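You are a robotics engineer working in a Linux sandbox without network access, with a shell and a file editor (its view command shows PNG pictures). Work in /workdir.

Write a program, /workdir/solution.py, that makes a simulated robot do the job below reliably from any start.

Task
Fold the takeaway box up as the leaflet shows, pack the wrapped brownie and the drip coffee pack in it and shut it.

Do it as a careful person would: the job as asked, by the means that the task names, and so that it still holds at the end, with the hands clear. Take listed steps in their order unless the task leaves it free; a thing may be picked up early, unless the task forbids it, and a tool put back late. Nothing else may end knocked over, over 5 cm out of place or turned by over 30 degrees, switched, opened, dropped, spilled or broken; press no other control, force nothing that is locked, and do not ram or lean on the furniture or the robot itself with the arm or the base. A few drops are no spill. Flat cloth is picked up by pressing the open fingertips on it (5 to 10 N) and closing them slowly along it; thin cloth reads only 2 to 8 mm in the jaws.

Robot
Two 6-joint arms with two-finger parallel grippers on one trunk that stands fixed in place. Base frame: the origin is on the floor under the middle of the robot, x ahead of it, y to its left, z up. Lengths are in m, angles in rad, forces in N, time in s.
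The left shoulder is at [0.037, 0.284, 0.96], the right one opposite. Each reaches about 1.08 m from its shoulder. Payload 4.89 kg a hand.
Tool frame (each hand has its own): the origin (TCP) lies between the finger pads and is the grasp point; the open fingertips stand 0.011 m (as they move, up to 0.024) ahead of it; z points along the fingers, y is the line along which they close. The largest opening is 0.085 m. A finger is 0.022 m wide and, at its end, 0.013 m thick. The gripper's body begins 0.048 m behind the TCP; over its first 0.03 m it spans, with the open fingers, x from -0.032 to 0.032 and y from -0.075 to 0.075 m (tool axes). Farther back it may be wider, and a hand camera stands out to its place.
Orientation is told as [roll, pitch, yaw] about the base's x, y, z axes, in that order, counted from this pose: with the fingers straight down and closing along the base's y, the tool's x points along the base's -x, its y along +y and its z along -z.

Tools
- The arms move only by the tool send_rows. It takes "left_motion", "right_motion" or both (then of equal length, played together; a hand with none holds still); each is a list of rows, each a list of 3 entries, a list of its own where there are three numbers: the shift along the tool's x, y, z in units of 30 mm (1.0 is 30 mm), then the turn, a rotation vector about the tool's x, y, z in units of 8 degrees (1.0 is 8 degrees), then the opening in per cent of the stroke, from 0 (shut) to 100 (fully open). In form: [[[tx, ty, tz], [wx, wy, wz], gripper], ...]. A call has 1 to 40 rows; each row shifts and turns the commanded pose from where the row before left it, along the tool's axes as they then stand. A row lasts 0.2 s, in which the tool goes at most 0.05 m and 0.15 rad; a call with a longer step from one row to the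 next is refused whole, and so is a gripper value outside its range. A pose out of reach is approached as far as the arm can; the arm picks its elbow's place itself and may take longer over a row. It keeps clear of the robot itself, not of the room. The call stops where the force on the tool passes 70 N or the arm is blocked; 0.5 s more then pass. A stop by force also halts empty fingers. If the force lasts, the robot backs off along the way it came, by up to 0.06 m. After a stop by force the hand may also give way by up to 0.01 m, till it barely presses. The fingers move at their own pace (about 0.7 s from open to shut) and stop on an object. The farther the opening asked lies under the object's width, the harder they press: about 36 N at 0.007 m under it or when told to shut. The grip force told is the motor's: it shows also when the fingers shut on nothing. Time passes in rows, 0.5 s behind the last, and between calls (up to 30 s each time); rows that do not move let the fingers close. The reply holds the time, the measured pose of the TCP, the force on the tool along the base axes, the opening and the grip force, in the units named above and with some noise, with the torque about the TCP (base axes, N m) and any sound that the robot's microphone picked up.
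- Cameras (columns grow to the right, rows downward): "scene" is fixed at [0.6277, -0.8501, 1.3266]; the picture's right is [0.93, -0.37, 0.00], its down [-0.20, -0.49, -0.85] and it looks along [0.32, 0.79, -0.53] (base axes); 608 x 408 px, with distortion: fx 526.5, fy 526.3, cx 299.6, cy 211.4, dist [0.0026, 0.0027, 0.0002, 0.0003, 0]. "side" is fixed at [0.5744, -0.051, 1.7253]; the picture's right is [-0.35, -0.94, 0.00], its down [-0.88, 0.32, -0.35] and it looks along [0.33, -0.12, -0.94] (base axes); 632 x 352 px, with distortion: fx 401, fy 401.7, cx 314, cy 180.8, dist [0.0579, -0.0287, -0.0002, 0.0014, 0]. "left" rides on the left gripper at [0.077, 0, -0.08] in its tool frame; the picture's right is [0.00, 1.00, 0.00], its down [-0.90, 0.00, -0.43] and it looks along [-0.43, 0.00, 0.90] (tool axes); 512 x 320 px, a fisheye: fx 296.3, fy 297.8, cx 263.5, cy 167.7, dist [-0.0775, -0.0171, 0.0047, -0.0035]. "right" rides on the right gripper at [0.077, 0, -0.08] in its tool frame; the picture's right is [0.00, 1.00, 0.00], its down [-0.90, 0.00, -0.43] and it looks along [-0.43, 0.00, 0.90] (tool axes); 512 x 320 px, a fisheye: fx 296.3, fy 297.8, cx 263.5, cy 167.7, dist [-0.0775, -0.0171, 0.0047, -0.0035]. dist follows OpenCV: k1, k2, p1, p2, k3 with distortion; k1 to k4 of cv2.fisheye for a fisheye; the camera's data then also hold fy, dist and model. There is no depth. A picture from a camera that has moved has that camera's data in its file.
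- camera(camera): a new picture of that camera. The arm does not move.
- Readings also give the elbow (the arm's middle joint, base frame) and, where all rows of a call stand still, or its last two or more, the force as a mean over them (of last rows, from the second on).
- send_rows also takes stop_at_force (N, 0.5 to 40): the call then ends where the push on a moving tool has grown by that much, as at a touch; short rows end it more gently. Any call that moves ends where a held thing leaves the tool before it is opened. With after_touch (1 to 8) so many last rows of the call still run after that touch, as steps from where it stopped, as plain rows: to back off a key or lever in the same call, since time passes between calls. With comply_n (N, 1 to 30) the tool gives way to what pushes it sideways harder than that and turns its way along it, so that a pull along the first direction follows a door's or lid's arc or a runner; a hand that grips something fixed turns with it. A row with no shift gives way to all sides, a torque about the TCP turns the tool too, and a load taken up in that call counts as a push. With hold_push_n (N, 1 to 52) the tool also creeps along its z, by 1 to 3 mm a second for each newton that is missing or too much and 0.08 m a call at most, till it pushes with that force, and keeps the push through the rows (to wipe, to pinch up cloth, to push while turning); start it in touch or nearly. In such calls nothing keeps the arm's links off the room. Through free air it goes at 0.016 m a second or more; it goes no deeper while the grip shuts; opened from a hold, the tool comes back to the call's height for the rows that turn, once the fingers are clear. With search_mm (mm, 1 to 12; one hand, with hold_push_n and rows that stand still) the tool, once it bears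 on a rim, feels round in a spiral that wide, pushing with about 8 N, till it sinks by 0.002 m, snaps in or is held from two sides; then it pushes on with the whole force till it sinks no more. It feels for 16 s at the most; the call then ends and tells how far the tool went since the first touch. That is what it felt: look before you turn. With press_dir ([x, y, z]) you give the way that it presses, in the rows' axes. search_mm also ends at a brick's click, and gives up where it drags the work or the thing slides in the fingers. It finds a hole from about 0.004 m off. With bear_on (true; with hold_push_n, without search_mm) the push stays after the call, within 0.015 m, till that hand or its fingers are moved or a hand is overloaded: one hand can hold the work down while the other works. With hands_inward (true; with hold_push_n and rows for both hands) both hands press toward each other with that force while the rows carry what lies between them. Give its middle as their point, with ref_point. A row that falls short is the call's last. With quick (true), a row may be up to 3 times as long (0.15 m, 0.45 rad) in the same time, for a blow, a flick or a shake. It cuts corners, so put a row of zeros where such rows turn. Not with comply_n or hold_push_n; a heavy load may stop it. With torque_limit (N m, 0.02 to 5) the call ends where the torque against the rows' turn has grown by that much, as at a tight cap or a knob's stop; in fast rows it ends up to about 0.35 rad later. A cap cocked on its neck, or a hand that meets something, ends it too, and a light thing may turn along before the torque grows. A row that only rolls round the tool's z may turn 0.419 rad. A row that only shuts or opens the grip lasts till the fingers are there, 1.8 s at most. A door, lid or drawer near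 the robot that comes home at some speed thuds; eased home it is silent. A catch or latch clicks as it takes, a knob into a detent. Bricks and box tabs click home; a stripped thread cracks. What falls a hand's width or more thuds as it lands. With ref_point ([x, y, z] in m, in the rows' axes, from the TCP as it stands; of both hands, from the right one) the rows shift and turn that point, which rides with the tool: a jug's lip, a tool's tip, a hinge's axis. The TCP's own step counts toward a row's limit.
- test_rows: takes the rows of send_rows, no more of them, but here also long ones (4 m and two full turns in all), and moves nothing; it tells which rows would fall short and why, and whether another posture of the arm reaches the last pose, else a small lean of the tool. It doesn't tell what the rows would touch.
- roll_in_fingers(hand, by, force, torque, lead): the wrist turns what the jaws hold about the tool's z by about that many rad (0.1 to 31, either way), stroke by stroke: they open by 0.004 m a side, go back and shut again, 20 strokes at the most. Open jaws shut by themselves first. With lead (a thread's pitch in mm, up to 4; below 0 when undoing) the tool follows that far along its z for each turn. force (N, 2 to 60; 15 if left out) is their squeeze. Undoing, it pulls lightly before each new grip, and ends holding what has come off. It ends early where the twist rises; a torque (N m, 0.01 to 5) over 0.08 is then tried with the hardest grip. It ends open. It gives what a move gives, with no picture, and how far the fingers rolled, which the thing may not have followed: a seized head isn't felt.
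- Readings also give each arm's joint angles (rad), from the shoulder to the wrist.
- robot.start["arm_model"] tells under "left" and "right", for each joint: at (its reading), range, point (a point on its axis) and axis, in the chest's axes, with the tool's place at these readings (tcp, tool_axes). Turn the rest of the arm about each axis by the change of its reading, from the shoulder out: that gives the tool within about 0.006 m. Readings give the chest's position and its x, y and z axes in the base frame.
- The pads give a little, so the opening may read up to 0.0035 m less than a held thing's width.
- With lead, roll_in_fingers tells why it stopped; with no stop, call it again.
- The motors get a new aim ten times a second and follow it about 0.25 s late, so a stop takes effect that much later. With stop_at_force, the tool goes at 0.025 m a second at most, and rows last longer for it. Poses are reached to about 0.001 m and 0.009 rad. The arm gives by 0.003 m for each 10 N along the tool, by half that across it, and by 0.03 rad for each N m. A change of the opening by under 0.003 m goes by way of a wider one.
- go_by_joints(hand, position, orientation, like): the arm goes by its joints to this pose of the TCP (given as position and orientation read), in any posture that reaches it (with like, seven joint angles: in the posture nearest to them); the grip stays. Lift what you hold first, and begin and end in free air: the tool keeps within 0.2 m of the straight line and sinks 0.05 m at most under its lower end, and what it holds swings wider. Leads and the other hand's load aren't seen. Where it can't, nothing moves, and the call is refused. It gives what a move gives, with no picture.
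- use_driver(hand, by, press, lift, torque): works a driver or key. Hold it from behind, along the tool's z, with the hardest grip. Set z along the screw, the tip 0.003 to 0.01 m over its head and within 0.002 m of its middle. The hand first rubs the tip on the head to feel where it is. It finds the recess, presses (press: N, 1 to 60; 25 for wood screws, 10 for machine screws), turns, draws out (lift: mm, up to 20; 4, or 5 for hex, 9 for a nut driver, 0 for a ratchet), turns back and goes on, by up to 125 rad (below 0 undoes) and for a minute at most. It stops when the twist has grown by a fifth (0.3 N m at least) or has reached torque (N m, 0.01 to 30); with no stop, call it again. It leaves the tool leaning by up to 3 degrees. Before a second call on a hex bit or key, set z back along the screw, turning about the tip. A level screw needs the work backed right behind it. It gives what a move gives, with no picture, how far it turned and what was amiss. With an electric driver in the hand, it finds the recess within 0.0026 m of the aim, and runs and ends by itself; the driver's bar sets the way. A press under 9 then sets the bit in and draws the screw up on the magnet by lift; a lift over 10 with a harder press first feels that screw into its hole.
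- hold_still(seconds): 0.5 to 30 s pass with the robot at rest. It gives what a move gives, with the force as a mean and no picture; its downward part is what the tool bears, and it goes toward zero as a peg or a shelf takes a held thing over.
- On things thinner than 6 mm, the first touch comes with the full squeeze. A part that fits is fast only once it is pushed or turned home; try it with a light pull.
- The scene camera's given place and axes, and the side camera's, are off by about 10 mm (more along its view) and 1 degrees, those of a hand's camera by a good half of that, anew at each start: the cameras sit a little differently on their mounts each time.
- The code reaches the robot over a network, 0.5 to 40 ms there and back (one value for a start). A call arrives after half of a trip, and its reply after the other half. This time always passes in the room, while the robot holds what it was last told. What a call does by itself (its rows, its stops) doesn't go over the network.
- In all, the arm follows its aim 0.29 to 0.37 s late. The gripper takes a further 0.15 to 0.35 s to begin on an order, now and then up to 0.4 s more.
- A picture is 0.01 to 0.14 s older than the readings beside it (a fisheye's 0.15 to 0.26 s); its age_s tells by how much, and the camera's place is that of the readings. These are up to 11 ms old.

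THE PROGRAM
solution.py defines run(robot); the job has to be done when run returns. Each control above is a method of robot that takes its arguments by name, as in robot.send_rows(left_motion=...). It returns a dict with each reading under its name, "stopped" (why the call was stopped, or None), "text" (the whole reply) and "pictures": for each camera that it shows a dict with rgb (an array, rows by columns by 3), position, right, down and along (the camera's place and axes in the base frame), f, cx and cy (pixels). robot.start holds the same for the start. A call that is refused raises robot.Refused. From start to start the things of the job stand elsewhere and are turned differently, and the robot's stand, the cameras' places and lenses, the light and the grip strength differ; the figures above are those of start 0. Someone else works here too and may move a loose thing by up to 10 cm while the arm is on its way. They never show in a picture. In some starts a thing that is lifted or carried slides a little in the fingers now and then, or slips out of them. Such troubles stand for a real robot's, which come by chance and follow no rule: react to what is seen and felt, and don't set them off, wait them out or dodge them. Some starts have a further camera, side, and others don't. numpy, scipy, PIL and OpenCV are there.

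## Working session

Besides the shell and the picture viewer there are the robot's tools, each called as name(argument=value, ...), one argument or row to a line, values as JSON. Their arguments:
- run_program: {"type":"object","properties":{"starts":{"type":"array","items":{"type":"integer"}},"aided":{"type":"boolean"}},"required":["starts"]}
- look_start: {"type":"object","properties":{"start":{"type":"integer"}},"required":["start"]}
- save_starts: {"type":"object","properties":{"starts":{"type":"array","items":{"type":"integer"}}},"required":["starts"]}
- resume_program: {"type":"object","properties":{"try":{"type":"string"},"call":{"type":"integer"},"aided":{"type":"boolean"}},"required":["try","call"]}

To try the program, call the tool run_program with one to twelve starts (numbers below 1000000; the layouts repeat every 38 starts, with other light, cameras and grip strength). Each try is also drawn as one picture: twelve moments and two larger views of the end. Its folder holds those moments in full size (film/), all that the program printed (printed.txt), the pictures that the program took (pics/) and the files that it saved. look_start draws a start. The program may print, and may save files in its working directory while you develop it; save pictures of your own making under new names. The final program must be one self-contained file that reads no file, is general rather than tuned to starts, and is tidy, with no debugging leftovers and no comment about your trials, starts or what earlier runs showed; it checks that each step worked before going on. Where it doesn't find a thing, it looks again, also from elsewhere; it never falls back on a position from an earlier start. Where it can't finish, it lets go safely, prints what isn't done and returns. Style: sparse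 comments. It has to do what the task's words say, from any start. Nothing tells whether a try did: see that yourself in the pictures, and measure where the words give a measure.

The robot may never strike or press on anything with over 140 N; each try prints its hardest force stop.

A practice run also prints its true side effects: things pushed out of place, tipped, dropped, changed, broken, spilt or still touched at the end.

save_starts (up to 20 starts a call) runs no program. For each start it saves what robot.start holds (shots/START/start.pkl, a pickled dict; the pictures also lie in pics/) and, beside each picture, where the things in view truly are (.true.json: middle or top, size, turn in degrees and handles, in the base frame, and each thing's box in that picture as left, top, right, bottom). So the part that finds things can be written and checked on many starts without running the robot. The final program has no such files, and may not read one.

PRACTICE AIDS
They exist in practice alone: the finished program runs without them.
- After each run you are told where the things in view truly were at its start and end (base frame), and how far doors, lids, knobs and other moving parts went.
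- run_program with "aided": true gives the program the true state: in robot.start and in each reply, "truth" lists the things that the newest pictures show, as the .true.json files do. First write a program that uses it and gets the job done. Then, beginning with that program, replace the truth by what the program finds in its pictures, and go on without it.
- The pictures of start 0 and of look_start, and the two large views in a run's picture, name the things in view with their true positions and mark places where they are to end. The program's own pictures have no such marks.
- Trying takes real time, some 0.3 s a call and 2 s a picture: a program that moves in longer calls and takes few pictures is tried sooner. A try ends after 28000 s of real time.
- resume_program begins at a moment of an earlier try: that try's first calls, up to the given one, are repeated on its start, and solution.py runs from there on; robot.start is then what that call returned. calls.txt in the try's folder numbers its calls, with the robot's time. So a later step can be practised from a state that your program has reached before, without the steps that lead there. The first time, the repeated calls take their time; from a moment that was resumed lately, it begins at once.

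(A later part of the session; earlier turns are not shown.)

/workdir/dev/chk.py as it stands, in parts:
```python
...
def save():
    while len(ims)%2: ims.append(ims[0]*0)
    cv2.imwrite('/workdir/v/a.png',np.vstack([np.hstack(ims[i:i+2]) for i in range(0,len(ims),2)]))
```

```bash
cd /workdir && ls runs/086_start229 runs/086_start229/film && for d in runs/086_*; do echo "$d: $(cat $d/printed.txt | tr '\n' '|')"; done; ls start0/pics
```

```text
runs/086_start229:
calls.txt
film
film.png
pics
printed.txt
solution.py

runs/086_start229/film:
00_0s.png
01_55s.png
02_91s.png
03_117s.png
04_164s.png
05_238s.png
06_333s.png
07_464s.png
08_645s.png
09_758s.png
10_890s.png
11_1020s.png
runs/086_start207: The box is folded, packed and shut.|
runs/086_start215: The box is folded, packed and shut.|
runs/086_start228: While trying to fold the left ears: an ear jammed|The box is folded, packed and shut.|
runs/086_start229: The box is folded, packed and shut.|
runs/086_start232: While trying to pack the brownie: the load slipped out of the fingers|The box is folded, packed and shut.|
runs/086_start240: The box is folded, packed and shut.|
runs/086_start241: The box is folded, packed and shut.|
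runs/086_start253: The box is folded, packed and shut.|
runs/086_start261: The box is folded, packed and shut.|
runs/086_start299: The box is folded, packed and shut.|
runs/086_start311: The box is folded, packed and shut.|
runs/086_start334: The box is folded, packed and shut.|
000_left.json
000_left.png
000_right.json
000_right.png
000_scene.json
000_scene.png
000_side.json
000_side.png
```

View /workdir/runs/086_start232/film.png

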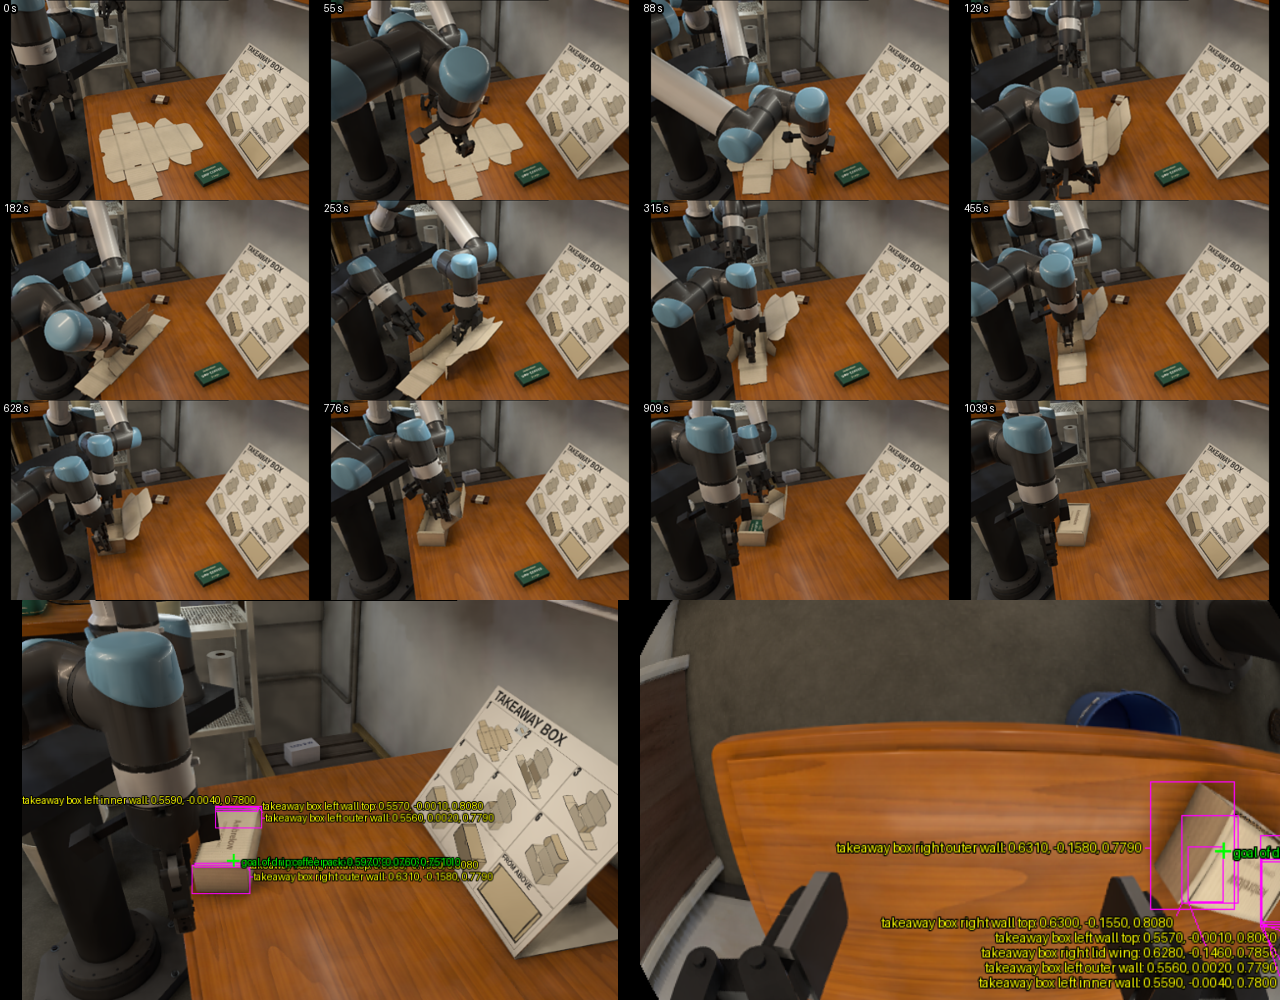

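```bash
cd /workdir && for d in runs/086_*; do echo $d $(ls $d/pics/*.png | tail -4 | xargs -n1 basename); done; cat src/i_run.py | sed -n 1,200p
```

```text
runs/086_start207 464_right.png 480_right.png 487_right.png 501_right.png
runs/086_start215 476_right.png 492_right.png 499_right.png 511_right.png
runs/086_start228 511_right.png 527_right.png 534_right.png 547_right.png
runs/086_start229 554_right.png 569_right.png 577_right.png 590_right.png
runs/086_start232 547_right.png 562_right.png 569_right.png 583_right.png
runs/086_start240 498_right.png 513_right.png 521_right.png 534_right.png
runs/086_start241 499_right.png 515_right.png 522_right.png 536_right.png
runs/086_start253 538_right.png 554_right.png 561_right.png 574_right.png
runs/086_start261 491_right.png 506_right.png 514_right.png 527_right.png
runs/086_start299 469_right.png 484_right.png 492_right.png 505_right.png
runs/086_start311 454_right.png 469_right.png 477_right.png 490_right.png
runs/086_start334 469_right.png 484_right.png 492_right.png 505_right.png
class Step(NamedTuple):
    """s is the working hand, folds maps creases to their angle and tolerance afterwards,
    hold is what the other hand does meanwhile, and poses are those that are hardest to reach."""
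    words: str
    action: object
    s: int
    folds: dict = {}
    hold: Hold = None
    poses: tuple = ()


def both(*key, angle, tolerance):
    return {(*key, s): (angle, tolerance) for s in HAND}


def ear_step(s):
    starts = [ear_face(k, s, -50).shift(9 * k, v * s, z) for k in (1, -1) for v, z in ((60, 60), (35, 0))]
    ends = [ear_face(k, s, 154) for k in (1, -1)]
    return Step(f'fold the {HAND[s]} ears', fold_ears, s, {('ear', k, s): (90, 25) for k in (1, -1)} | {'front': (85, 16)}, hold_side(-s), starts + ends)


def side_steps(s, hold):
    return (Step(f'raise the {HAND[s]} side', raise_side, s, {('outer', s): (50, 18), ('top', s): (5, 40), ('inner', s): (20, 40)},
                 hold, (side_flat(s, 92, 38), side_edge(s, 0).shift(z=120))),
            Step(f'lock the {HAND[s]} side', lock_side, s, {('outer', s): (90, 10), ('top', s): (82, None), ('inner', s): (98, None)},
                 hold, (*[side_face(s, 40, 0, 10, 8, 66, 0).shift(0, v * s, z) for v, z in ((70, 70), (30, -5))], side_pinch(s, 28, 16, 2))))


def wing_step(s):
    return Step(f'fold the {HAND[s]} wing', fold_wing, s, {'lid': (-52, 25), ('wing', s): (95, 15)},
                hold_wall(-s), (wing_face(s, 44, 28).back(30), wing_face(s, 34, 160, None), wing_pinch(s, 44, 90),
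                                wing_pinch(s, 35, WING_LEAD), wing_pinch(s, 44, WING_LEAD).shift(-30, 100 * s, 20)))


def free_tray(job, s):
    station(job, CLOSING)
    job.clear_hands()


FOLDING = (
    Step('lift the lid', lift_lid, RIGHT, {'back': (28, 12), 'lid': (35, 18)},
         HOLD_FRONT, (wing_edge(RIGHT, 0, 0, -9).shift(z=30), wing_edge(RIGHT, 30, 30, 0, 35).shift(15, -70, 60))),
    Step('raise the back wall', raise_back, RIGHT, {'back': (80, 18), 'lid': (-40, 25)} | both('ear', 1, angle=-40, tolerance=None),
         HOLD_FRONT, (lid_pinch(20, 56), lid_pinch(20, 60).shift(-20, -130, 20), lid_pinch(75, 48), lid_pinch(75, 48).shift(-10, -90, 10))),
    Step('raise the front wall', raise_front, RIGHT, {'front': (85, 18)} | both('ear', -1, angle=-40, tolerance=None),
         HOLD_REAR, (front_edge(0).shift(z=30), front_edge(40), between_walls(RIGHT, -12, 75))),
    ear_step(LEFT), ear_step(RIGHT),
    Step('square the walls', square_walls, RIGHT, {'front': (90, 10), 'back': (90, 10)}, hold_side(LEFT),
         (*[wing_edge(RIGHT, 78, -45, -20, 35, 16).shift(v=v) for v in (0, -70)],
          front_face(RIGHT, 60, 25).shift(u=-10), front_face(RIGHT, 60, 25).shift(-10, -110, 60), between_walls(RIGHT, 0, 80))),
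    *side_steps(RIGHT, hold_side(LEFT)), *side_steps(LEFT, hold_wall(RIGHT)),
    Step('fold the flap', fold_flap, LEFT, {'lid': (-50, 25), 'flap': (56, None)}, hold_wall(RIGHT),
         (flap_pinch(LEFT, 45, 0), flap_pinch(LEFT, 47, 0).shift(v=60))),
    wing_step(LEFT), wing_step(RIGHT))
PACKING = (
    Step('set the tray ready', free_tray, RIGHT),
    Step('pack the coffee', lambda job, s: pack(job, 'coffee'), RIGHT),
    Step('pack the brownie', lambda job, s: pack(job, 'brownie'), LEFT))
CLOSING = (
    Step('swing the lid over', swing_lid, RIGHT, {'back': (88, 12), 'lid': (45, 25), 'flap': (56, 25)}, hold_rim(LEFT),
         [lid_back(RIGHT, 34).shift(12, v, 20) for v in (0, -110)]),
    Step('tuck the flap in', tuck_flap, RIGHT, {'back': (86, 10), 'lid': (94, 12), 'flap': (85, 15)} | both('wing', angle=93, tolerance=15),
         hold_rim(LEFT), (flap_tip(RIGHT, -50, 90, 24),)),
    Step('square the box', square_box, RIGHT, {'back': (90, 5), 'lid': (90, 10), 'flap': (88, 15)},
         hold_rim(LEFT), (back_face(RIGHT, 70).shift(z=50),)))
STEPS = (Step('find the blank', lambda job, s: job.survey(), RIGHT), *FOLDING, *PACKING, *CLOSING)


def do_step(job, index, before):
    """When a step is tried again, before holds the box as the first try found it."""
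    step = STEPS[index]
    if before:
        job.look(step.s, *[{key: box[key] for key in step.folds} for box in (job.box, before)])
    if step.hold:
        prepare(job, [later for later in STEPS[index:] if later.hold])
    step.action(job, step.s)
    if step.folds:
        job.confirm(step.s, step.folds)


def attempt(job, index):
    for before in (None, *[dict(job.box)] * 3):
        try:
            do_step(job, index, before)
            return True
        except (Failed, job.robot.Refused) as trouble:
            print(f'While trying to {STEPS[index].words}: {trouble}')
            job.withdraw()
    return False


def run(robot):
    job = Job(robot)
    for index in range(len(STEPS)):
        if not attempt(job, index):
            print('Not done: ' + ', '.join(step.words for step in STEPS[index:]))
            return
    job.withdraw()
    print('The box is folded, packed and shut.')
```

```bash
cd /workdir && python3 - <<'E'
import glob
from PIL import Image, ImageDraw
ds=sorted(glob.glob('runs/086_*'))
W,H=512,320
im=Image.new('RGB',(W*3,H*4))
for i,d in enumerate(ds):
    p=sorted(glob.glob(d+'/pics/*.png'))[-1]
    a=Image.open(p).convert('RGB').resize((W,H)); ImageDraw.Draw(a).text((4,4),d[-8:],fill=(255,255,0))
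    im.paste(a,(i%3*W,i//3*H))
im.save('/tmp/ends086.png')
im=Image.new('RGB',(400*4,300*3))
for i,d in enumerate(ds):
    p=sorted(glob.glob(d+'/film/*.png'))[-1]
    a=Image.open(p).convert('RGB'); 
    a=a.resize((400,300)); ImageDraw.Draw(a).text((4,4),d[-8:],fill=(255,255,0))
    im.paste(a,(i%4*400,i//4*300))
im.save('/tmp/ends086b.png')
E
```

```text
(no output)
```

View /tmp/ends086.png

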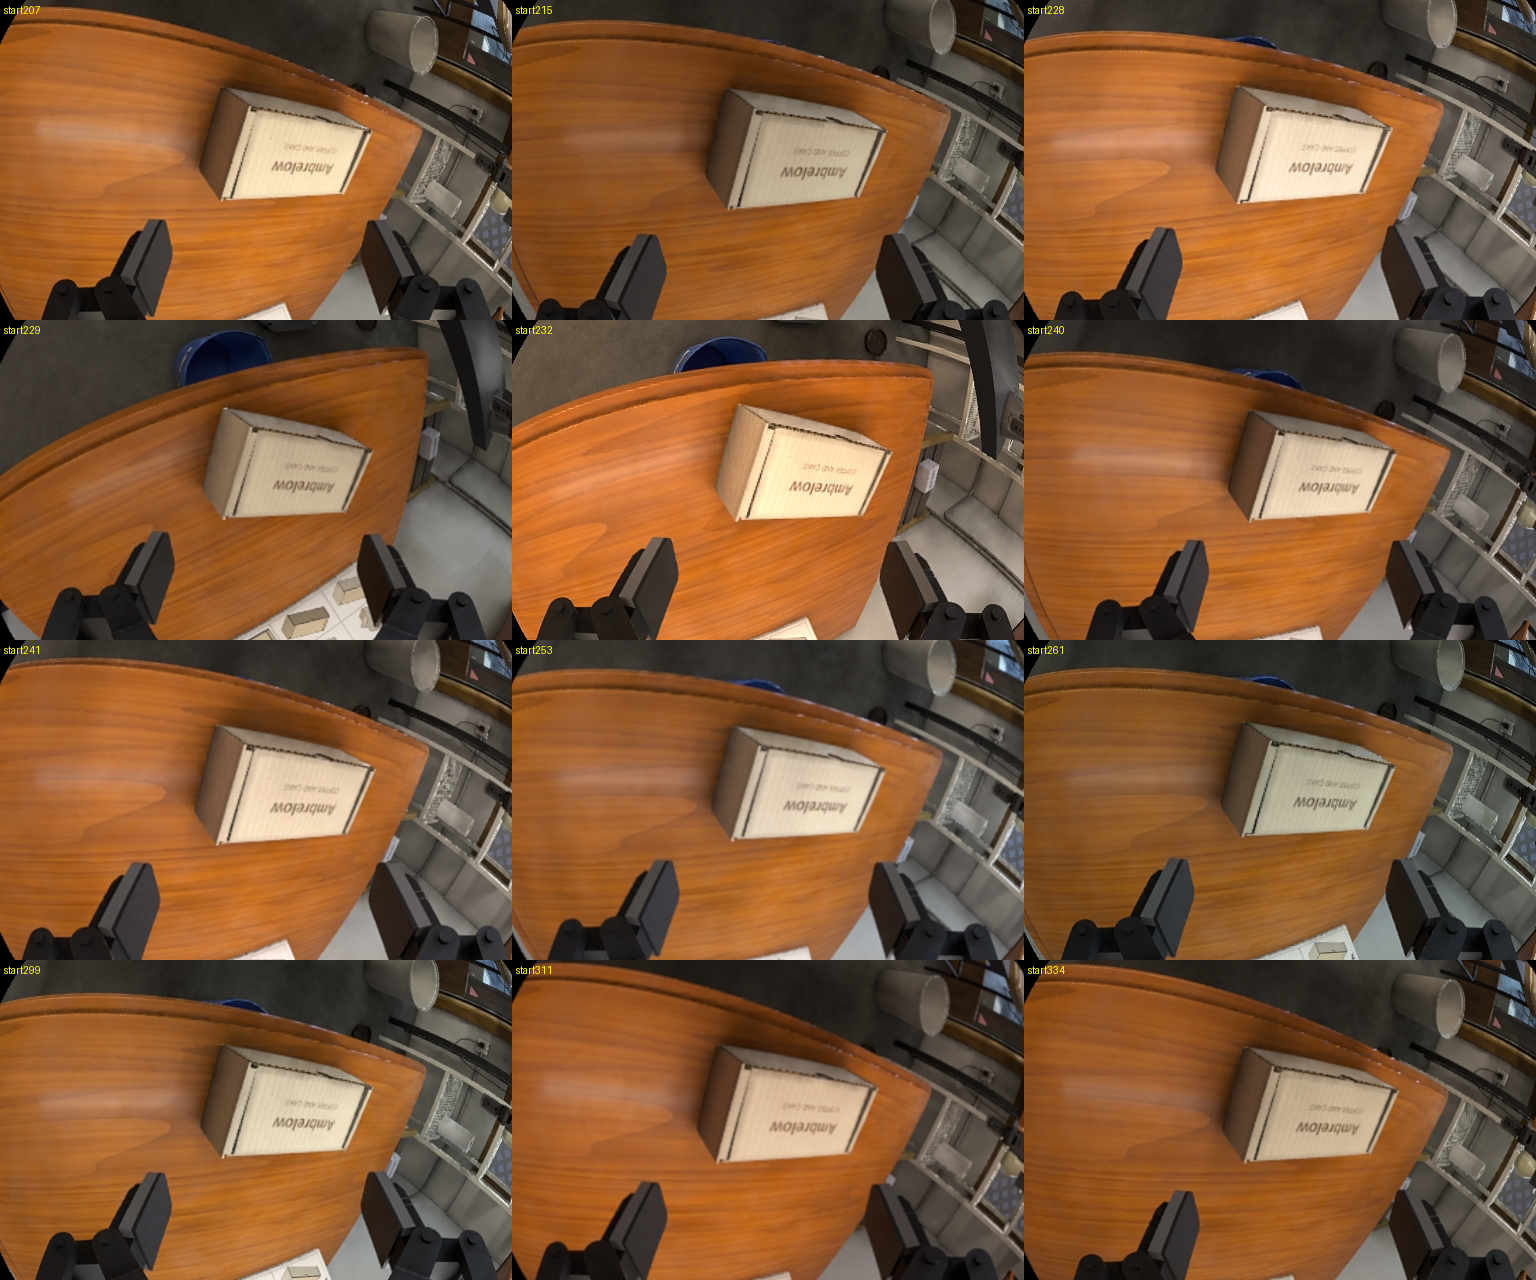

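View /tmp/ends086b.png

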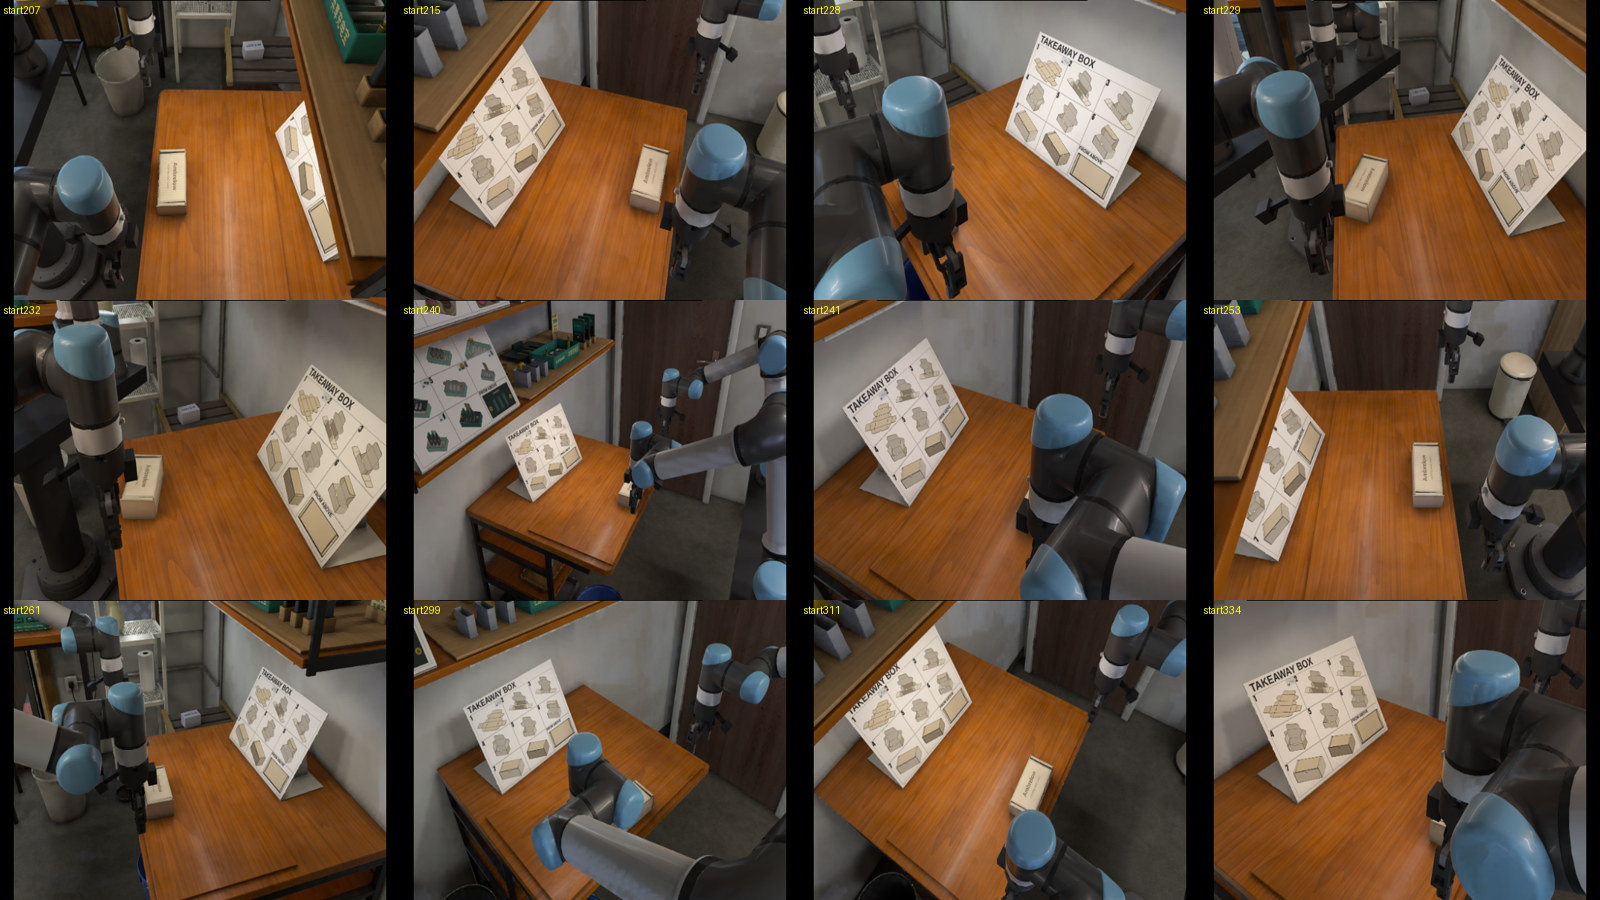

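run_program(
  starts=[382,421,461,500,540,579,618,657,698,737,776,816],
)

```text
start 382: the program ran to its end; ended at 874 s after 439 calls; force stops 0; side effects: none; picture: runs/087_start382/film.png
truly, at the start (base frame, m): takeaway box middle [0.75, -0.04, 0.749], turned -90.0 degrees; wrapped brownie middle [0.855, 0.251, 0.756], turned 109.0 degrees; takeaway box inside top [0.754, -0.04, 0.751], turned -90.0 degrees; drip coffee pack middle [0.904, -0.25, 0.756], turned -167.0 degrees; takeaway box left inner wall middle [0.75, 0.141, 0.749], turned to -0.0 degrees (shut 90.0, open 0.0); takeaway box left front ear middle [0.679, 0.064, 0.749], turned to -0.0 degrees (shut 90.0, open 0.0); takeaway box left wall top middle [0.75, 0.11, 0.749], turned to -0.0 degrees (shut 90.0, open 0.0); takeaway box left outer wall middle [0.75, 0.078, 0.749], turned to 0.0 degrees (shut 90.0, open 0.0); takeaway box right front ear middle [0.679, -0.144, 0.749], turned to -0.0 degrees (shut 90.0, open 0.0); takeaway box left back ear middle [0.821, 0.064, 0.749], turned to 0.0 degrees (shut 90.0, open 0.0); takeaway box right inner wall middle [0.75, -0.221, 0.749], turned to -0.0 degrees (shut 90.0, open 0.0); takeaway box front wall middle [0.677, -0.04, 0.749], turned to 0.0 degrees (shut 90.0, open 0.0); takeaway box right wall top middle [0.75, -0.19, 0.749], turned to -0.0 degrees (shut 90.0, open 0.0); takeaway box right outer wall middle [0.75, -0.158, 0.749], turned to 0.0 degrees (shut 90.0, open 0.0); takeaway box left lid wing middle [0.894, 0.058, 0.749], turned to 0.0 degrees (shut 90.0, open 0.0); takeaway box right back ear middle [0.821, -0.144, 0.749], turned to 0.0 degrees (shut 90.0, open 0.0)
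truly, at the end (base frame, m): takeaway box middle [0.699, -0.046, 0.749], turned -83.0 degrees; wrapped brownie middle [0.698, -0.034, 0.775], turned 98.0 degrees; takeaway box inside top [0.703, -0.045, 0.751], turned -83.0 degrees; drip coffee pack middle [0.7, -0.053, 0.759], turned -81.0 degrees; takeaway box left wall top middle [0.689, 0.039, 0.807], turned to 92.2 degrees (shut 90.0, open 0.0); takeaway box right wall top middle [0.709, -0.13, 0.808], turned to 85.0 degrees (shut 90.0, open 0.0); takeaway box left front ear middle [0.664, 0.036, 0.777], turned to 89.5 degrees (shut 90.0, open 0.0); takeaway box left outer wall middle [0.689, 0.042, 0.779], turned to 89.5 degrees (shut 90.0, open 0.0); takeaway box right front ear middle [0.684, -0.133, 0.777], turned to 89.3 degrees (shut 90.0, open 0.0); takeaway box left inner wall middle [0.69, 0.035, 0.779], turned to 87.1 degrees (shut 90.0, open 0.0); takeaway box left lid wing middle [0.692, 0.03, 0.785], turned to 91.6 degrees (shut 90.0, open 0.0); takeaway box right outer wall middle [0.71, -0.134, 0.779], turned to 89.5 degrees (shut 90.0, open 0.0); takeaway box left back ear middle [0.714, 0.042, 0.776], turned to 89.3 degrees (shut 90.0, open 0.0); takeaway box right inner wall middle [0.709, -0.126, 0.78], turned to 94.2 degrees (shut 90.0, open 0.0); takeaway box right lid wing middle [0.71, -0.121, 0.785], turned to 92.3 degrees (shut 90.0, open 0.0); takeaway box right back ear middle [0.734, -0.127, 0.776], turned to 89.3 degrees (shut 90.0, open 0.0)
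truly, parts that move: takeaway box left inner wall turns from 90 (shut) to 0 (open) degrees: -0 at the start, -0.2 to 108.1 on the way, 87.1 at the end; takeaway box left front ear turns from 90 (shut) to 0 (open) degrees: -0 at the start, -71 to 155 on the way, 89.5 at the end; takeaway box left wall top turns from 90 (shut) to 0 (open) degrees: -0 at the start, -0 to 98.9 on the way, 92.2 at the end; takeaway box left outer wall turns from 90 (shut) to 0 (open) degrees: 0 at the start, -0.1 to 90.5 on the way, 89.5 at the end; takeaway box right front ear turns from 90 (shut) to 0 (open) degrees: -0 at the start, -66.7 to 151.1 on the way, 89.3 at the end; takeaway box left back ear turns from 90 (shut) to 0 (open) degrees: 0 at the start, -77.5 to 150.1 on the way, 89.3 at the end; takeaway box right inner wall turns from 90 (shut) to 0 (open) degrees: -0 at the start, -0 to 107.4 on the way, 94.2 at the end; takeaway box front wall turns from 90 (shut) to 0 (open) degrees: 0 at the start, 0 to 158.7 on the way, 89.1 at the end
The box is folded, packed and shut.

start 421: the program ran to its end; ended at 894 s after 451 calls; force stops 0; side effects: none; picture: runs/087_start421/film.png
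truly, at the start (base frame, m): takeaway box middle [0.749, -0.042, 0.749], turned -90.0 degrees; wrapped brownie middle [0.93, 0.197, 0.756], turned -26.0 degrees; takeaway box inside top [0.753, -0.042, 0.751], turned -90.0 degrees; drip coffee pack middle [0.842, -0.31, 0.756], turned 5.0 degrees; takeaway box left front ear middle [0.678, 0.062, 0.749], turned to -0.0 degrees (shut 90.0, open 0.0); takeaway box left inner wall middle [0.749, 0.139, 0.749], turned to -0.0 degrees (shut 90.0, open 0.0); takeaway box left wall top middle [0.749, 0.108, 0.749], turned to -0.0 degrees (shut 90.0, open 0.0); takeaway box left outer wall middle [0.749, 0.075, 0.749], turned to 0.0 degrees (shut 90.0, open 0.0); takeaway box front wall middle [0.676, -0.042, 0.749], turned to 0.0 degrees (shut 90.0, open 0.0); takeaway box left back ear middle [0.82, 0.062, 0.749], turned to 0.0 degrees (shut 90.0, open 0.0); takeaway box right front ear middle [0.678, -0.146, 0.749], turned to -0.0 degrees (shut 90.0, open 0.0); takeaway box right inner wall middle [0.749, -0.224, 0.749], turned to -0.0 degrees (shut 90.0, open 0.0); takeaway box right wall top middle [0.749, -0.192, 0.749], turned to -0.0 degrees (shut 90.0, open 0.0); takeaway box back wall middle [0.822, -0.042, 0.749], turned to -0.0 degrees (shut 90.0, open 0.0); takeaway box right outer wall middle [0.749, -0.16, 0.749], turned to 0.0 degrees (shut 90.0, open 0.0); takeaway box left lid wing middle [0.893, 0.055, 0.749], turned to 0.0 degrees (shut 90.0, open 0.0)
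truly, at the end (base frame, m): takeaway box middle [0.707, -0.046, 0.749], turned -86.0 degrees; wrapped brownie middle [0.707, -0.044, 0.775], turned -87.0 degrees; takeaway box inside top [0.711, -0.045, 0.751], turned -86.0 degrees; drip coffee pack middle [0.707, -0.055, 0.759], turned 92.0 degrees; takeaway box left wall top middle [0.702, 0.039, 0.808], turned to 83.6 degrees (shut 90.0, open 0.0); takeaway box right wall top middle [0.713, -0.131, 0.808], turned to 84.8 degrees (shut 90.0, open 0.0); takeaway box right front ear middle [0.687, -0.132, 0.777], turned to 89.3 degrees (shut 90.0, open 0.0); takeaway box left front ear middle [0.676, 0.038, 0.777], turned to 89.5 degrees (shut 90.0, open 0.0); takeaway box left outer wall middle [0.701, 0.043, 0.779], turned to 89.5 degrees (shut 90.0, open 0.0); takeaway box right outer wall middle [0.713, -0.134, 0.779], turned to 89.5 degrees (shut 90.0, open 0.0); takeaway box left inner wall middle [0.702, 0.036, 0.78], turned to 95.6 degrees (shut 90.0, open 0.0); takeaway box left lid wing middle [0.704, 0.031, 0.785], turned to 92.0 degrees (shut 90.0, open 0.0); takeaway box right inner wall middle [0.713, -0.127, 0.78], turned to 94.4 degrees (shut 90.0, open 0.0); takeaway box right lid wing middle [0.714, -0.121, 0.785], turned to 92.5 degrees (shut 90.0, open 0.0); takeaway box left back ear middle [0.726, 0.041, 0.776], turned to 89.3 degrees (shut 90.0, open 0.0); takeaway box right back ear middle [0.737, -0.129, 0.776], turned to 89.3 degrees (shut 90.0, open 0.0)
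truly, parts that move: takeaway box left front ear turns from 90 (shut) to 0 (open) degrees: -0 at the start, -71 to 154.1 on the way, 89.5 at the end; takeaway box left inner wall turns from 90 (shut) to 0 (open) degrees: -0 at the start, -0 to 105.4 on the way, 95.6 at the end; takeaway box left wall top turns from 90 (shut) to 0 (open) degrees: -0 at the start, -0 to 98.3 on the way, 83.6 at the end; takeaway box left outer wall turns from 90 (shut) to 0 (open) degrees: 0 at the start, -0.1 to 90.5 on the way, 89.5 at the end; takeaway box front wall turns from 90 (shut) to 0 (open) degrees: 0 at the start, 0 to 158.7 on the way, 89.1 at the end; takeaway box left back ear turns from 90 (shut) to 0 (open) degrees: 0 at the start, -77.8 to 152.6 on the way, 89.3 at the end; takeaway box right front ear turns from 90 (shut) to 0 (open) degrees: -0 at the start, -67.3 to 154.4 on the way, 89.3 at the end; takeaway box right inner wall turns from 90 (shut) to 0 (open) degrees: -0 at the start, -0.1 to 106.9 on the way, 94.4 at the end
The box is folded, packed and shut.

start 461: the program ran to its end; ended at 899 s after 429 calls; force stops 0; side effects: none; picture: runs/087_start461/film.png
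truly, at the start (base frame, m): takeaway box middle [0.75, -0.04, 0.749], turned -90.0 degrees; wrapped brownie middle [0.889, 0.197, 0.756], turned -171.0 degrees; takeaway box inside top [0.754, -0.04, 0.751], turned -90.0 degrees; drip coffee pack middle [0.899, -0.322, 0.756], turned 82.0 degrees; takeaway box right inner wall middle [0.75, -0.221, 0.749], turned to -0.0 degrees (shut 90.0, open 0.0); takeaway box right front ear middle [0.679, -0.144, 0.749], turned to -0.0 degrees (shut 90.0, open 0.0); takeaway box left front ear middle [0.679, 0.064, 0.749], turned to -0.0 degrees (shut 90.0, open 0.0); takeaway box right wall top middle [0.75, -0.19, 0.749], turned to -0.0 degrees (shut 90.0, open 0.0); takeaway box right outer wall middle [0.75, -0.158, 0.749], turned to 0.0 degrees (shut 90.0, open 0.0); takeaway box left inner wall middle [0.75, 0.141, 0.749], turned to -0.0 degrees (shut 90.0, open 0.0); takeaway box left wall top middle [0.75, 0.11, 0.749], turned to -0.0 degrees (shut 90.0, open 0.0); takeaway box left outer wall middle [0.75, 0.078, 0.749], turned to 0.0 degrees (shut 90.0, open 0.0); takeaway box front wall middle [0.677, -0.04, 0.749], turned to 0.0 degrees (shut 90.0, open 0.0); takeaway box right back ear middle [0.821, -0.144, 0.749], turned to 0.0 degrees (shut 90.0, open 0.0); takeaway box left back ear middle [0.821, 0.064, 0.749], turned to 0.0 degrees (shut 90.0, open 0.0)
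truly, at the end (base frame, m): takeaway box middle [0.687, -0.032, 0.749], turned -94.0 degrees; wrapped brownie middle [0.686, -0.024, 0.775], turned 85.0 degrees; takeaway box inside top [0.691, -0.033, 0.751], turned -94.0 degrees; drip coffee pack middle [0.685, -0.042, 0.759], turned 86.0 degrees; takeaway box right wall top middle [0.681, -0.118, 0.808], turned to 83.1 degrees (shut 90.0, open 0.0); takeaway box left wall top middle [0.692, 0.053, 0.808], turned to 83.4 degrees (shut 90.0, open 0.0); takeaway box right front ear middle [0.656, -0.116, 0.777], turned to 89.3 degrees (shut 90.0, open 0.0); takeaway box right outer wall middle [0.681, -0.121, 0.779], turned to 89.6 degrees (shut 90.0, open 0.0); takeaway box left front ear middle [0.667, 0.054, 0.777], turned to 89.4 degrees (shut 90.0, open 0.0); takeaway box right inner wall middle [0.681, -0.114, 0.78], turned to 96.1 degrees (shut 90.0, open 0.0); takeaway box left outer wall middle [0.693, 0.056, 0.779], turned to 89.5 degrees (shut 90.0, open 0.0); takeaway box right lid wing middle [0.684, -0.108, 0.785], turned to 92.8 degrees (shut 90.0, open 0.0); takeaway box left inner wall middle [0.692, 0.049, 0.78], turned to 95.8 degrees (shut 90.0, open 0.0); takeaway box right back ear middle [0.706, -0.119, 0.776], turned to 89.4 degrees (shut 90.0, open 0.0); takeaway box left lid wing middle [0.694, 0.043, 0.785], turned to 93.0 degrees (shut 90.0, open 0.0); takeaway box left back ear middle [0.717, 0.051, 0.776], turned to 89.3 degrees (shut 90.0, open 0.0)
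truly, parts that move: takeaway box right inner wall turns from 90 (shut) to 0 (open) degrees: -0 at the start, -0 to 108 on the way, 96.1 at the end; takeaway box right front ear turns from 90 (shut) to 0 (open) degrees: -0 at the start, -68.9 to 155.7 on the way, 89.3 at the end; takeaway box left front ear turns from 90 (shut) to 0 (open) degrees: -0 at the start, -71.6 to 153.1 on the way, 89.4 at the end; takeaway box right wall top turns from 90 (shut) to 0 (open) degrees: -0 at the start, -0.1 to 98.7 on the way, 83.1 at the end; takeaway box right outer wall turns from 90 (shut) to 0 (open) degrees: 0 at the start, -0.1 to 90.5 on the way, 89.6 at the end; takeaway box left inner wall turns from 90 (shut) to 0 (open) degrees: -0 at the start, -0 to 105.9 on the way, 95.8 at the end; takeaway box left wall top turns from 90 (shut) to 0 (open) degrees: -0 at the start, -0 to 98.2 on the way, 83.4 at the end; takeaway box left outer wall turns from 90 (shut) to 0 (open) degrees: 0 at the start, -0.1 to 90.5 on the way, 89.5 at the end
The box is folded, packed and shut.

start 500: the program ran to its end; ended at 900 s after 440 calls; force stops 0; side effects: none; picture: runs/087_start500/film.png
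truly, at the start (base frame, m): takeaway box middle [0.75, 0.06, 0.749], turned -90.0 degrees; wrapped brownie middle [0.937, 0.242, 0.756], turned 83.0 degrees; takeaway box inside top [0.754, 0.06, 0.751], turned -90.0 degrees; drip coffee pack middle [0.937, -0.161, 0.756], turned 70.0 degrees; takeaway box right front ear middle [0.679, -0.044, 0.749], turned to -0.0 degrees (shut 90.0, open 0.0); takeaway box left front ear middle [0.679, 0.164, 0.749], turned to -0.0 degrees (shut 90.0, open 0.0); takeaway box left inner wall middle [0.75, 0.241, 0.749], turned to -0.0 degrees (shut 90.0, open 0.0); takeaway box right inner wall middle [0.75, -0.121, 0.749], turned to -0.0 degrees (shut 90.0, open 0.0); takeaway box left wall top middle [0.75, 0.21, 0.749], turned to -0.0 degrees (shut 90.0, open 0.0); takeaway box right wall top middle [0.75, -0.09, 0.749], turned to -0.0 degrees (shut 90.0, open 0.0); takeaway box right outer wall middle [0.75, -0.058, 0.749], turned to 0.0 degrees (shut 90.0, open 0.0); takeaway box left outer wall middle [0.75, 0.178, 0.749], turned to 0.0 degrees (shut 90.0, open 0.0); takeaway box front wall middle [0.677, 0.06, 0.749], turned to 0.0 degrees (shut 90.0, open 0.0); takeaway box left back ear middle [0.821, 0.164, 0.749], turned to 0.0 degrees (shut 90.0, open 0.0); takeaway box right back ear middle [0.821, -0.044, 0.749], turned to 0.0 degrees (shut 90.0, open 0.0)
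truly, at the end (base frame, m): takeaway box middle [0.694, 0.058, 0.749], turned -86.0 degrees; wrapped brownie middle [0.693, 0.06, 0.775], turned 93.0 degrees; takeaway box inside top [0.698, 0.058, 0.751], turned -86.0 degrees; drip coffee pack middle [0.693, 0.051, 0.759], turned 94.0 degrees; takeaway box left wall top middle [0.688, 0.143, 0.808], turned to 82.5 degrees (shut 90.0, open 0.0); takeaway box right wall top middle [0.699, -0.027, 0.808], turned to 83.4 degrees (shut 90.0, open 0.0); takeaway box right front ear middle [0.674, -0.029, 0.777], turned to 89.3 degrees (shut 90.0, open 0.0); takeaway box left front ear middle [0.663, 0.141, 0.777], turned to 89.5 degrees (shut 90.0, open 0.0); takeaway box left outer wall middle [0.688, 0.146, 0.779], turned to 89.6 degrees (shut 90.0, open 0.0); takeaway box right outer wall middle [0.7, -0.03, 0.779], turned to 89.5 degrees (shut 90.0, open 0.0); takeaway box left inner wall middle [0.689, 0.139, 0.78], turned to 96.7 degrees (shut 90.0, open 0.0); takeaway box left lid wing middle [0.691, 0.134, 0.785], turned to 92.2 degrees (shut 90.0, open 0.0); takeaway box right inner wall middle [0.699, -0.023, 0.78], turned to 95.9 degrees (shut 90.0, open 0.0); takeaway box right lid wing middle [0.701, -0.018, 0.785], turned to 92.9 degrees (shut 90.0, open 0.0); takeaway box left back ear middle [0.713, 0.145, 0.776], turned to 89.4 degrees (shut 90.0, open 0.0); takeaway box right back ear middle [0.724, -0.025, 0.776], turned to 89.4 degrees (shut 90.0, open 0.0)
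truly, parts that move: takeaway box right front ear turns from 90 (shut) to 0 (open) degrees: -0 at the start, -68.6 to 152.5 on the way, 89.3 at the end; takeaway box left front ear turns from 90 (shut) to 0 (open) degrees: -0 at the start, -71.9 to 152.6 on the way, 89.5 at the end; takeaway box left inner wall turns from 90 (shut) to 0 (open) degrees: -0 at the start, -0 to 108.4 on the way, 96.7 at the end; takeaway box right inner wall turns from 90 (shut) to 0 (open) degrees: -0 at the start, -0.1 to 105.3 on the way, 95.9 at the end; takeaway box left wall top turns from 90 (shut) to 0 (open) degrees: -0 at the start, -0 to 98.2 on the way, 82.5 at the end; takeaway box right wall top turns from 90 (shut) to 0 (open) degrees: -0 at the start, -0.1 to 98.9 on the way, 83.4 at the end; takeaway box right outer wall turns from 90 (shut) to 0 (open) degrees: 0 at the start, -0.1 to 90.5 on the way, 89.5 at the end; takeaway box left outer wall turns from 90 (shut) to 0 (open) degrees: 0 at the start, -0.1 to 90.5 on the way, 89.6 at the end
The box is folded, packed and shut.

start 540: the program ran to its end; ended at 942 s after 465 calls; force stops 0; side effects: none; picture: runs/087_start540/film.png
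truly, at the start (base frame, m): takeaway box middle [0.832, 0.004, 0.749], turned 139.0 degrees; wrapped brownie middle [0.89, 0.211, 0.756], turned -96.0 degrees; takeaway box inside top [0.83, 0.001, 0.751], turned 139.0 degrees; drip coffee pack middle [0.869, -0.306, 0.756], turned -152.0 degrees; takeaway box right inner wall middle [0.695, 0.122, 0.749], turned to -0.0 degrees (shut 90.0, open 0.0); takeaway box right wall top middle [0.718, 0.102, 0.749], turned to -0.0 degrees (shut 90.0, open 0.0); takeaway box right outer wall middle [0.743, 0.081, 0.749], turned to 0.0 degrees (shut 90.0, open 0.0); takeaway box right back ear middle [0.707, 0.018, 0.749], turned to 0.0 degrees (shut 90.0, open 0.0); takeaway box tuck flap middle [0.694, -0.157, 0.749], turned to -0.0 degrees (shut 90.0, open 0.0); takeaway box right lid wing middle [0.664, -0.041, 0.749], turned to 0.0 degrees (shut 90.0, open 0.0); takeaway box right front ear middle [0.8, 0.126, 0.749], turned to -0.0 degrees (shut 90.0, open 0.0); takeaway box lid middle [0.738, -0.106, 0.749], turned to -0.0 degrees (shut 90.0, open 0.0); takeaway box left lid wing middle [0.812, -0.169, 0.749], turned to 0.0 degrees (shut 90.0, open 0.0); takeaway box back wall middle [0.784, -0.052, 0.749], turned to -0.0 degrees (shut 90.0, open 0.0)
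truly, at the end (base frame, m): takeaway box middle [0.691, -0.058, 0.749], turned -88.0 degrees; wrapped brownie middle [0.69, -0.057, 0.775], turned -88.0 degrees; takeaway box inside top [0.695, -0.058, 0.751], turned -88.0 degrees; drip coffee pack middle [0.69, -0.065, 0.759], turned -89.0 degrees; takeaway box left wall top middle [0.688, 0.027, 0.808], turned to 82.6 degrees (shut 90.0, open 0.0); takeaway box right wall top middle [0.693, -0.143, 0.808], turned to 84.8 degrees (shut 90.0, open 0.0); takeaway box right front ear middle [0.668, -0.144, 0.777], turned to 89.3 degrees (shut 90.0, open 0.0); takeaway box left front ear middle [0.662, 0.027, 0.777], turned to 89.4 degrees (shut 90.0, open 0.0); takeaway box left outer wall middle [0.688, 0.031, 0.779], turned to 89.6 degrees (shut 90.0, open 0.0); takeaway box right outer wall middle [0.694, -0.146, 0.779], turned to 89.5 degrees (shut 90.0, open 0.0); takeaway box right inner wall middle [0.693, -0.139, 0.78], turned to 94.5 degrees (shut 90.0, open 0.0); takeaway box left inner wall middle [0.688, 0.024, 0.78], turned to 96.6 degrees (shut 90.0, open 0.0); takeaway box left lid wing middle [0.69, 0.019, 0.785], turned to 90.2 degrees (shut 90.0, open 0.0); takeaway box right lid wing middle [0.695, -0.133, 0.785], turned to 93.3 degrees (shut 90.0, open 0.0); takeaway box left back ear middle [0.712, 0.028, 0.776], turned to 89.3 degrees (shut 90.0, open 0.0); takeaway box right back ear middle [0.718, -0.142, 0.776], turned to 89.3 degrees (shut 90.0, open 0.0)
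truly, parts that move: takeaway box right inner wall turns from 90 (shut) to 0 (open) degrees: -0 at the start, -0.6 to 109.5 on the way, 94.5 at the end; takeaway box right wall top turns from 90 (shut) to 0 (open) degrees: -0 at the start, -0.4 to 99.1 on the way, 84.8 at the end; takeaway box right outer wall turns from 90 (shut) to 0 (open) degrees: 0 at the start, -0.1 to 90.5 on the way, 89.5 at the end; takeaway box right back ear turns from 90 (shut) to 0 (open) degrees: 0 at the start, -74.9 to 151.1 on the way, 89.3 at the end; takeaway box tuck flap turns from 90 (shut) to 0 (open) degrees: -0 at the start, -0.5 to 110.8 on the way, 88.6 at the end; takeaway box right lid wing turns from 90 (shut) to 0 (open) degrees: 0 at the start, -0.1 to 158.1 on the way, 93.3 at the end; takeaway box right front ear turns from 90 (shut) to 0 (open) degrees: -0 at the start, -70.4 to 155.1 on the way, 89.3 at the end; takeaway box lid turns from 90 (shut) to 0 (open) degrees: -0 at the start, -87.6 to 92.6 on the way, 90.9 at the end
The box is folded, packed and shut.

start 579: the program ran to its end; ended at 921 s after 474 calls; force stops 0; side effects: none; picture: runs/087_start579/film.png
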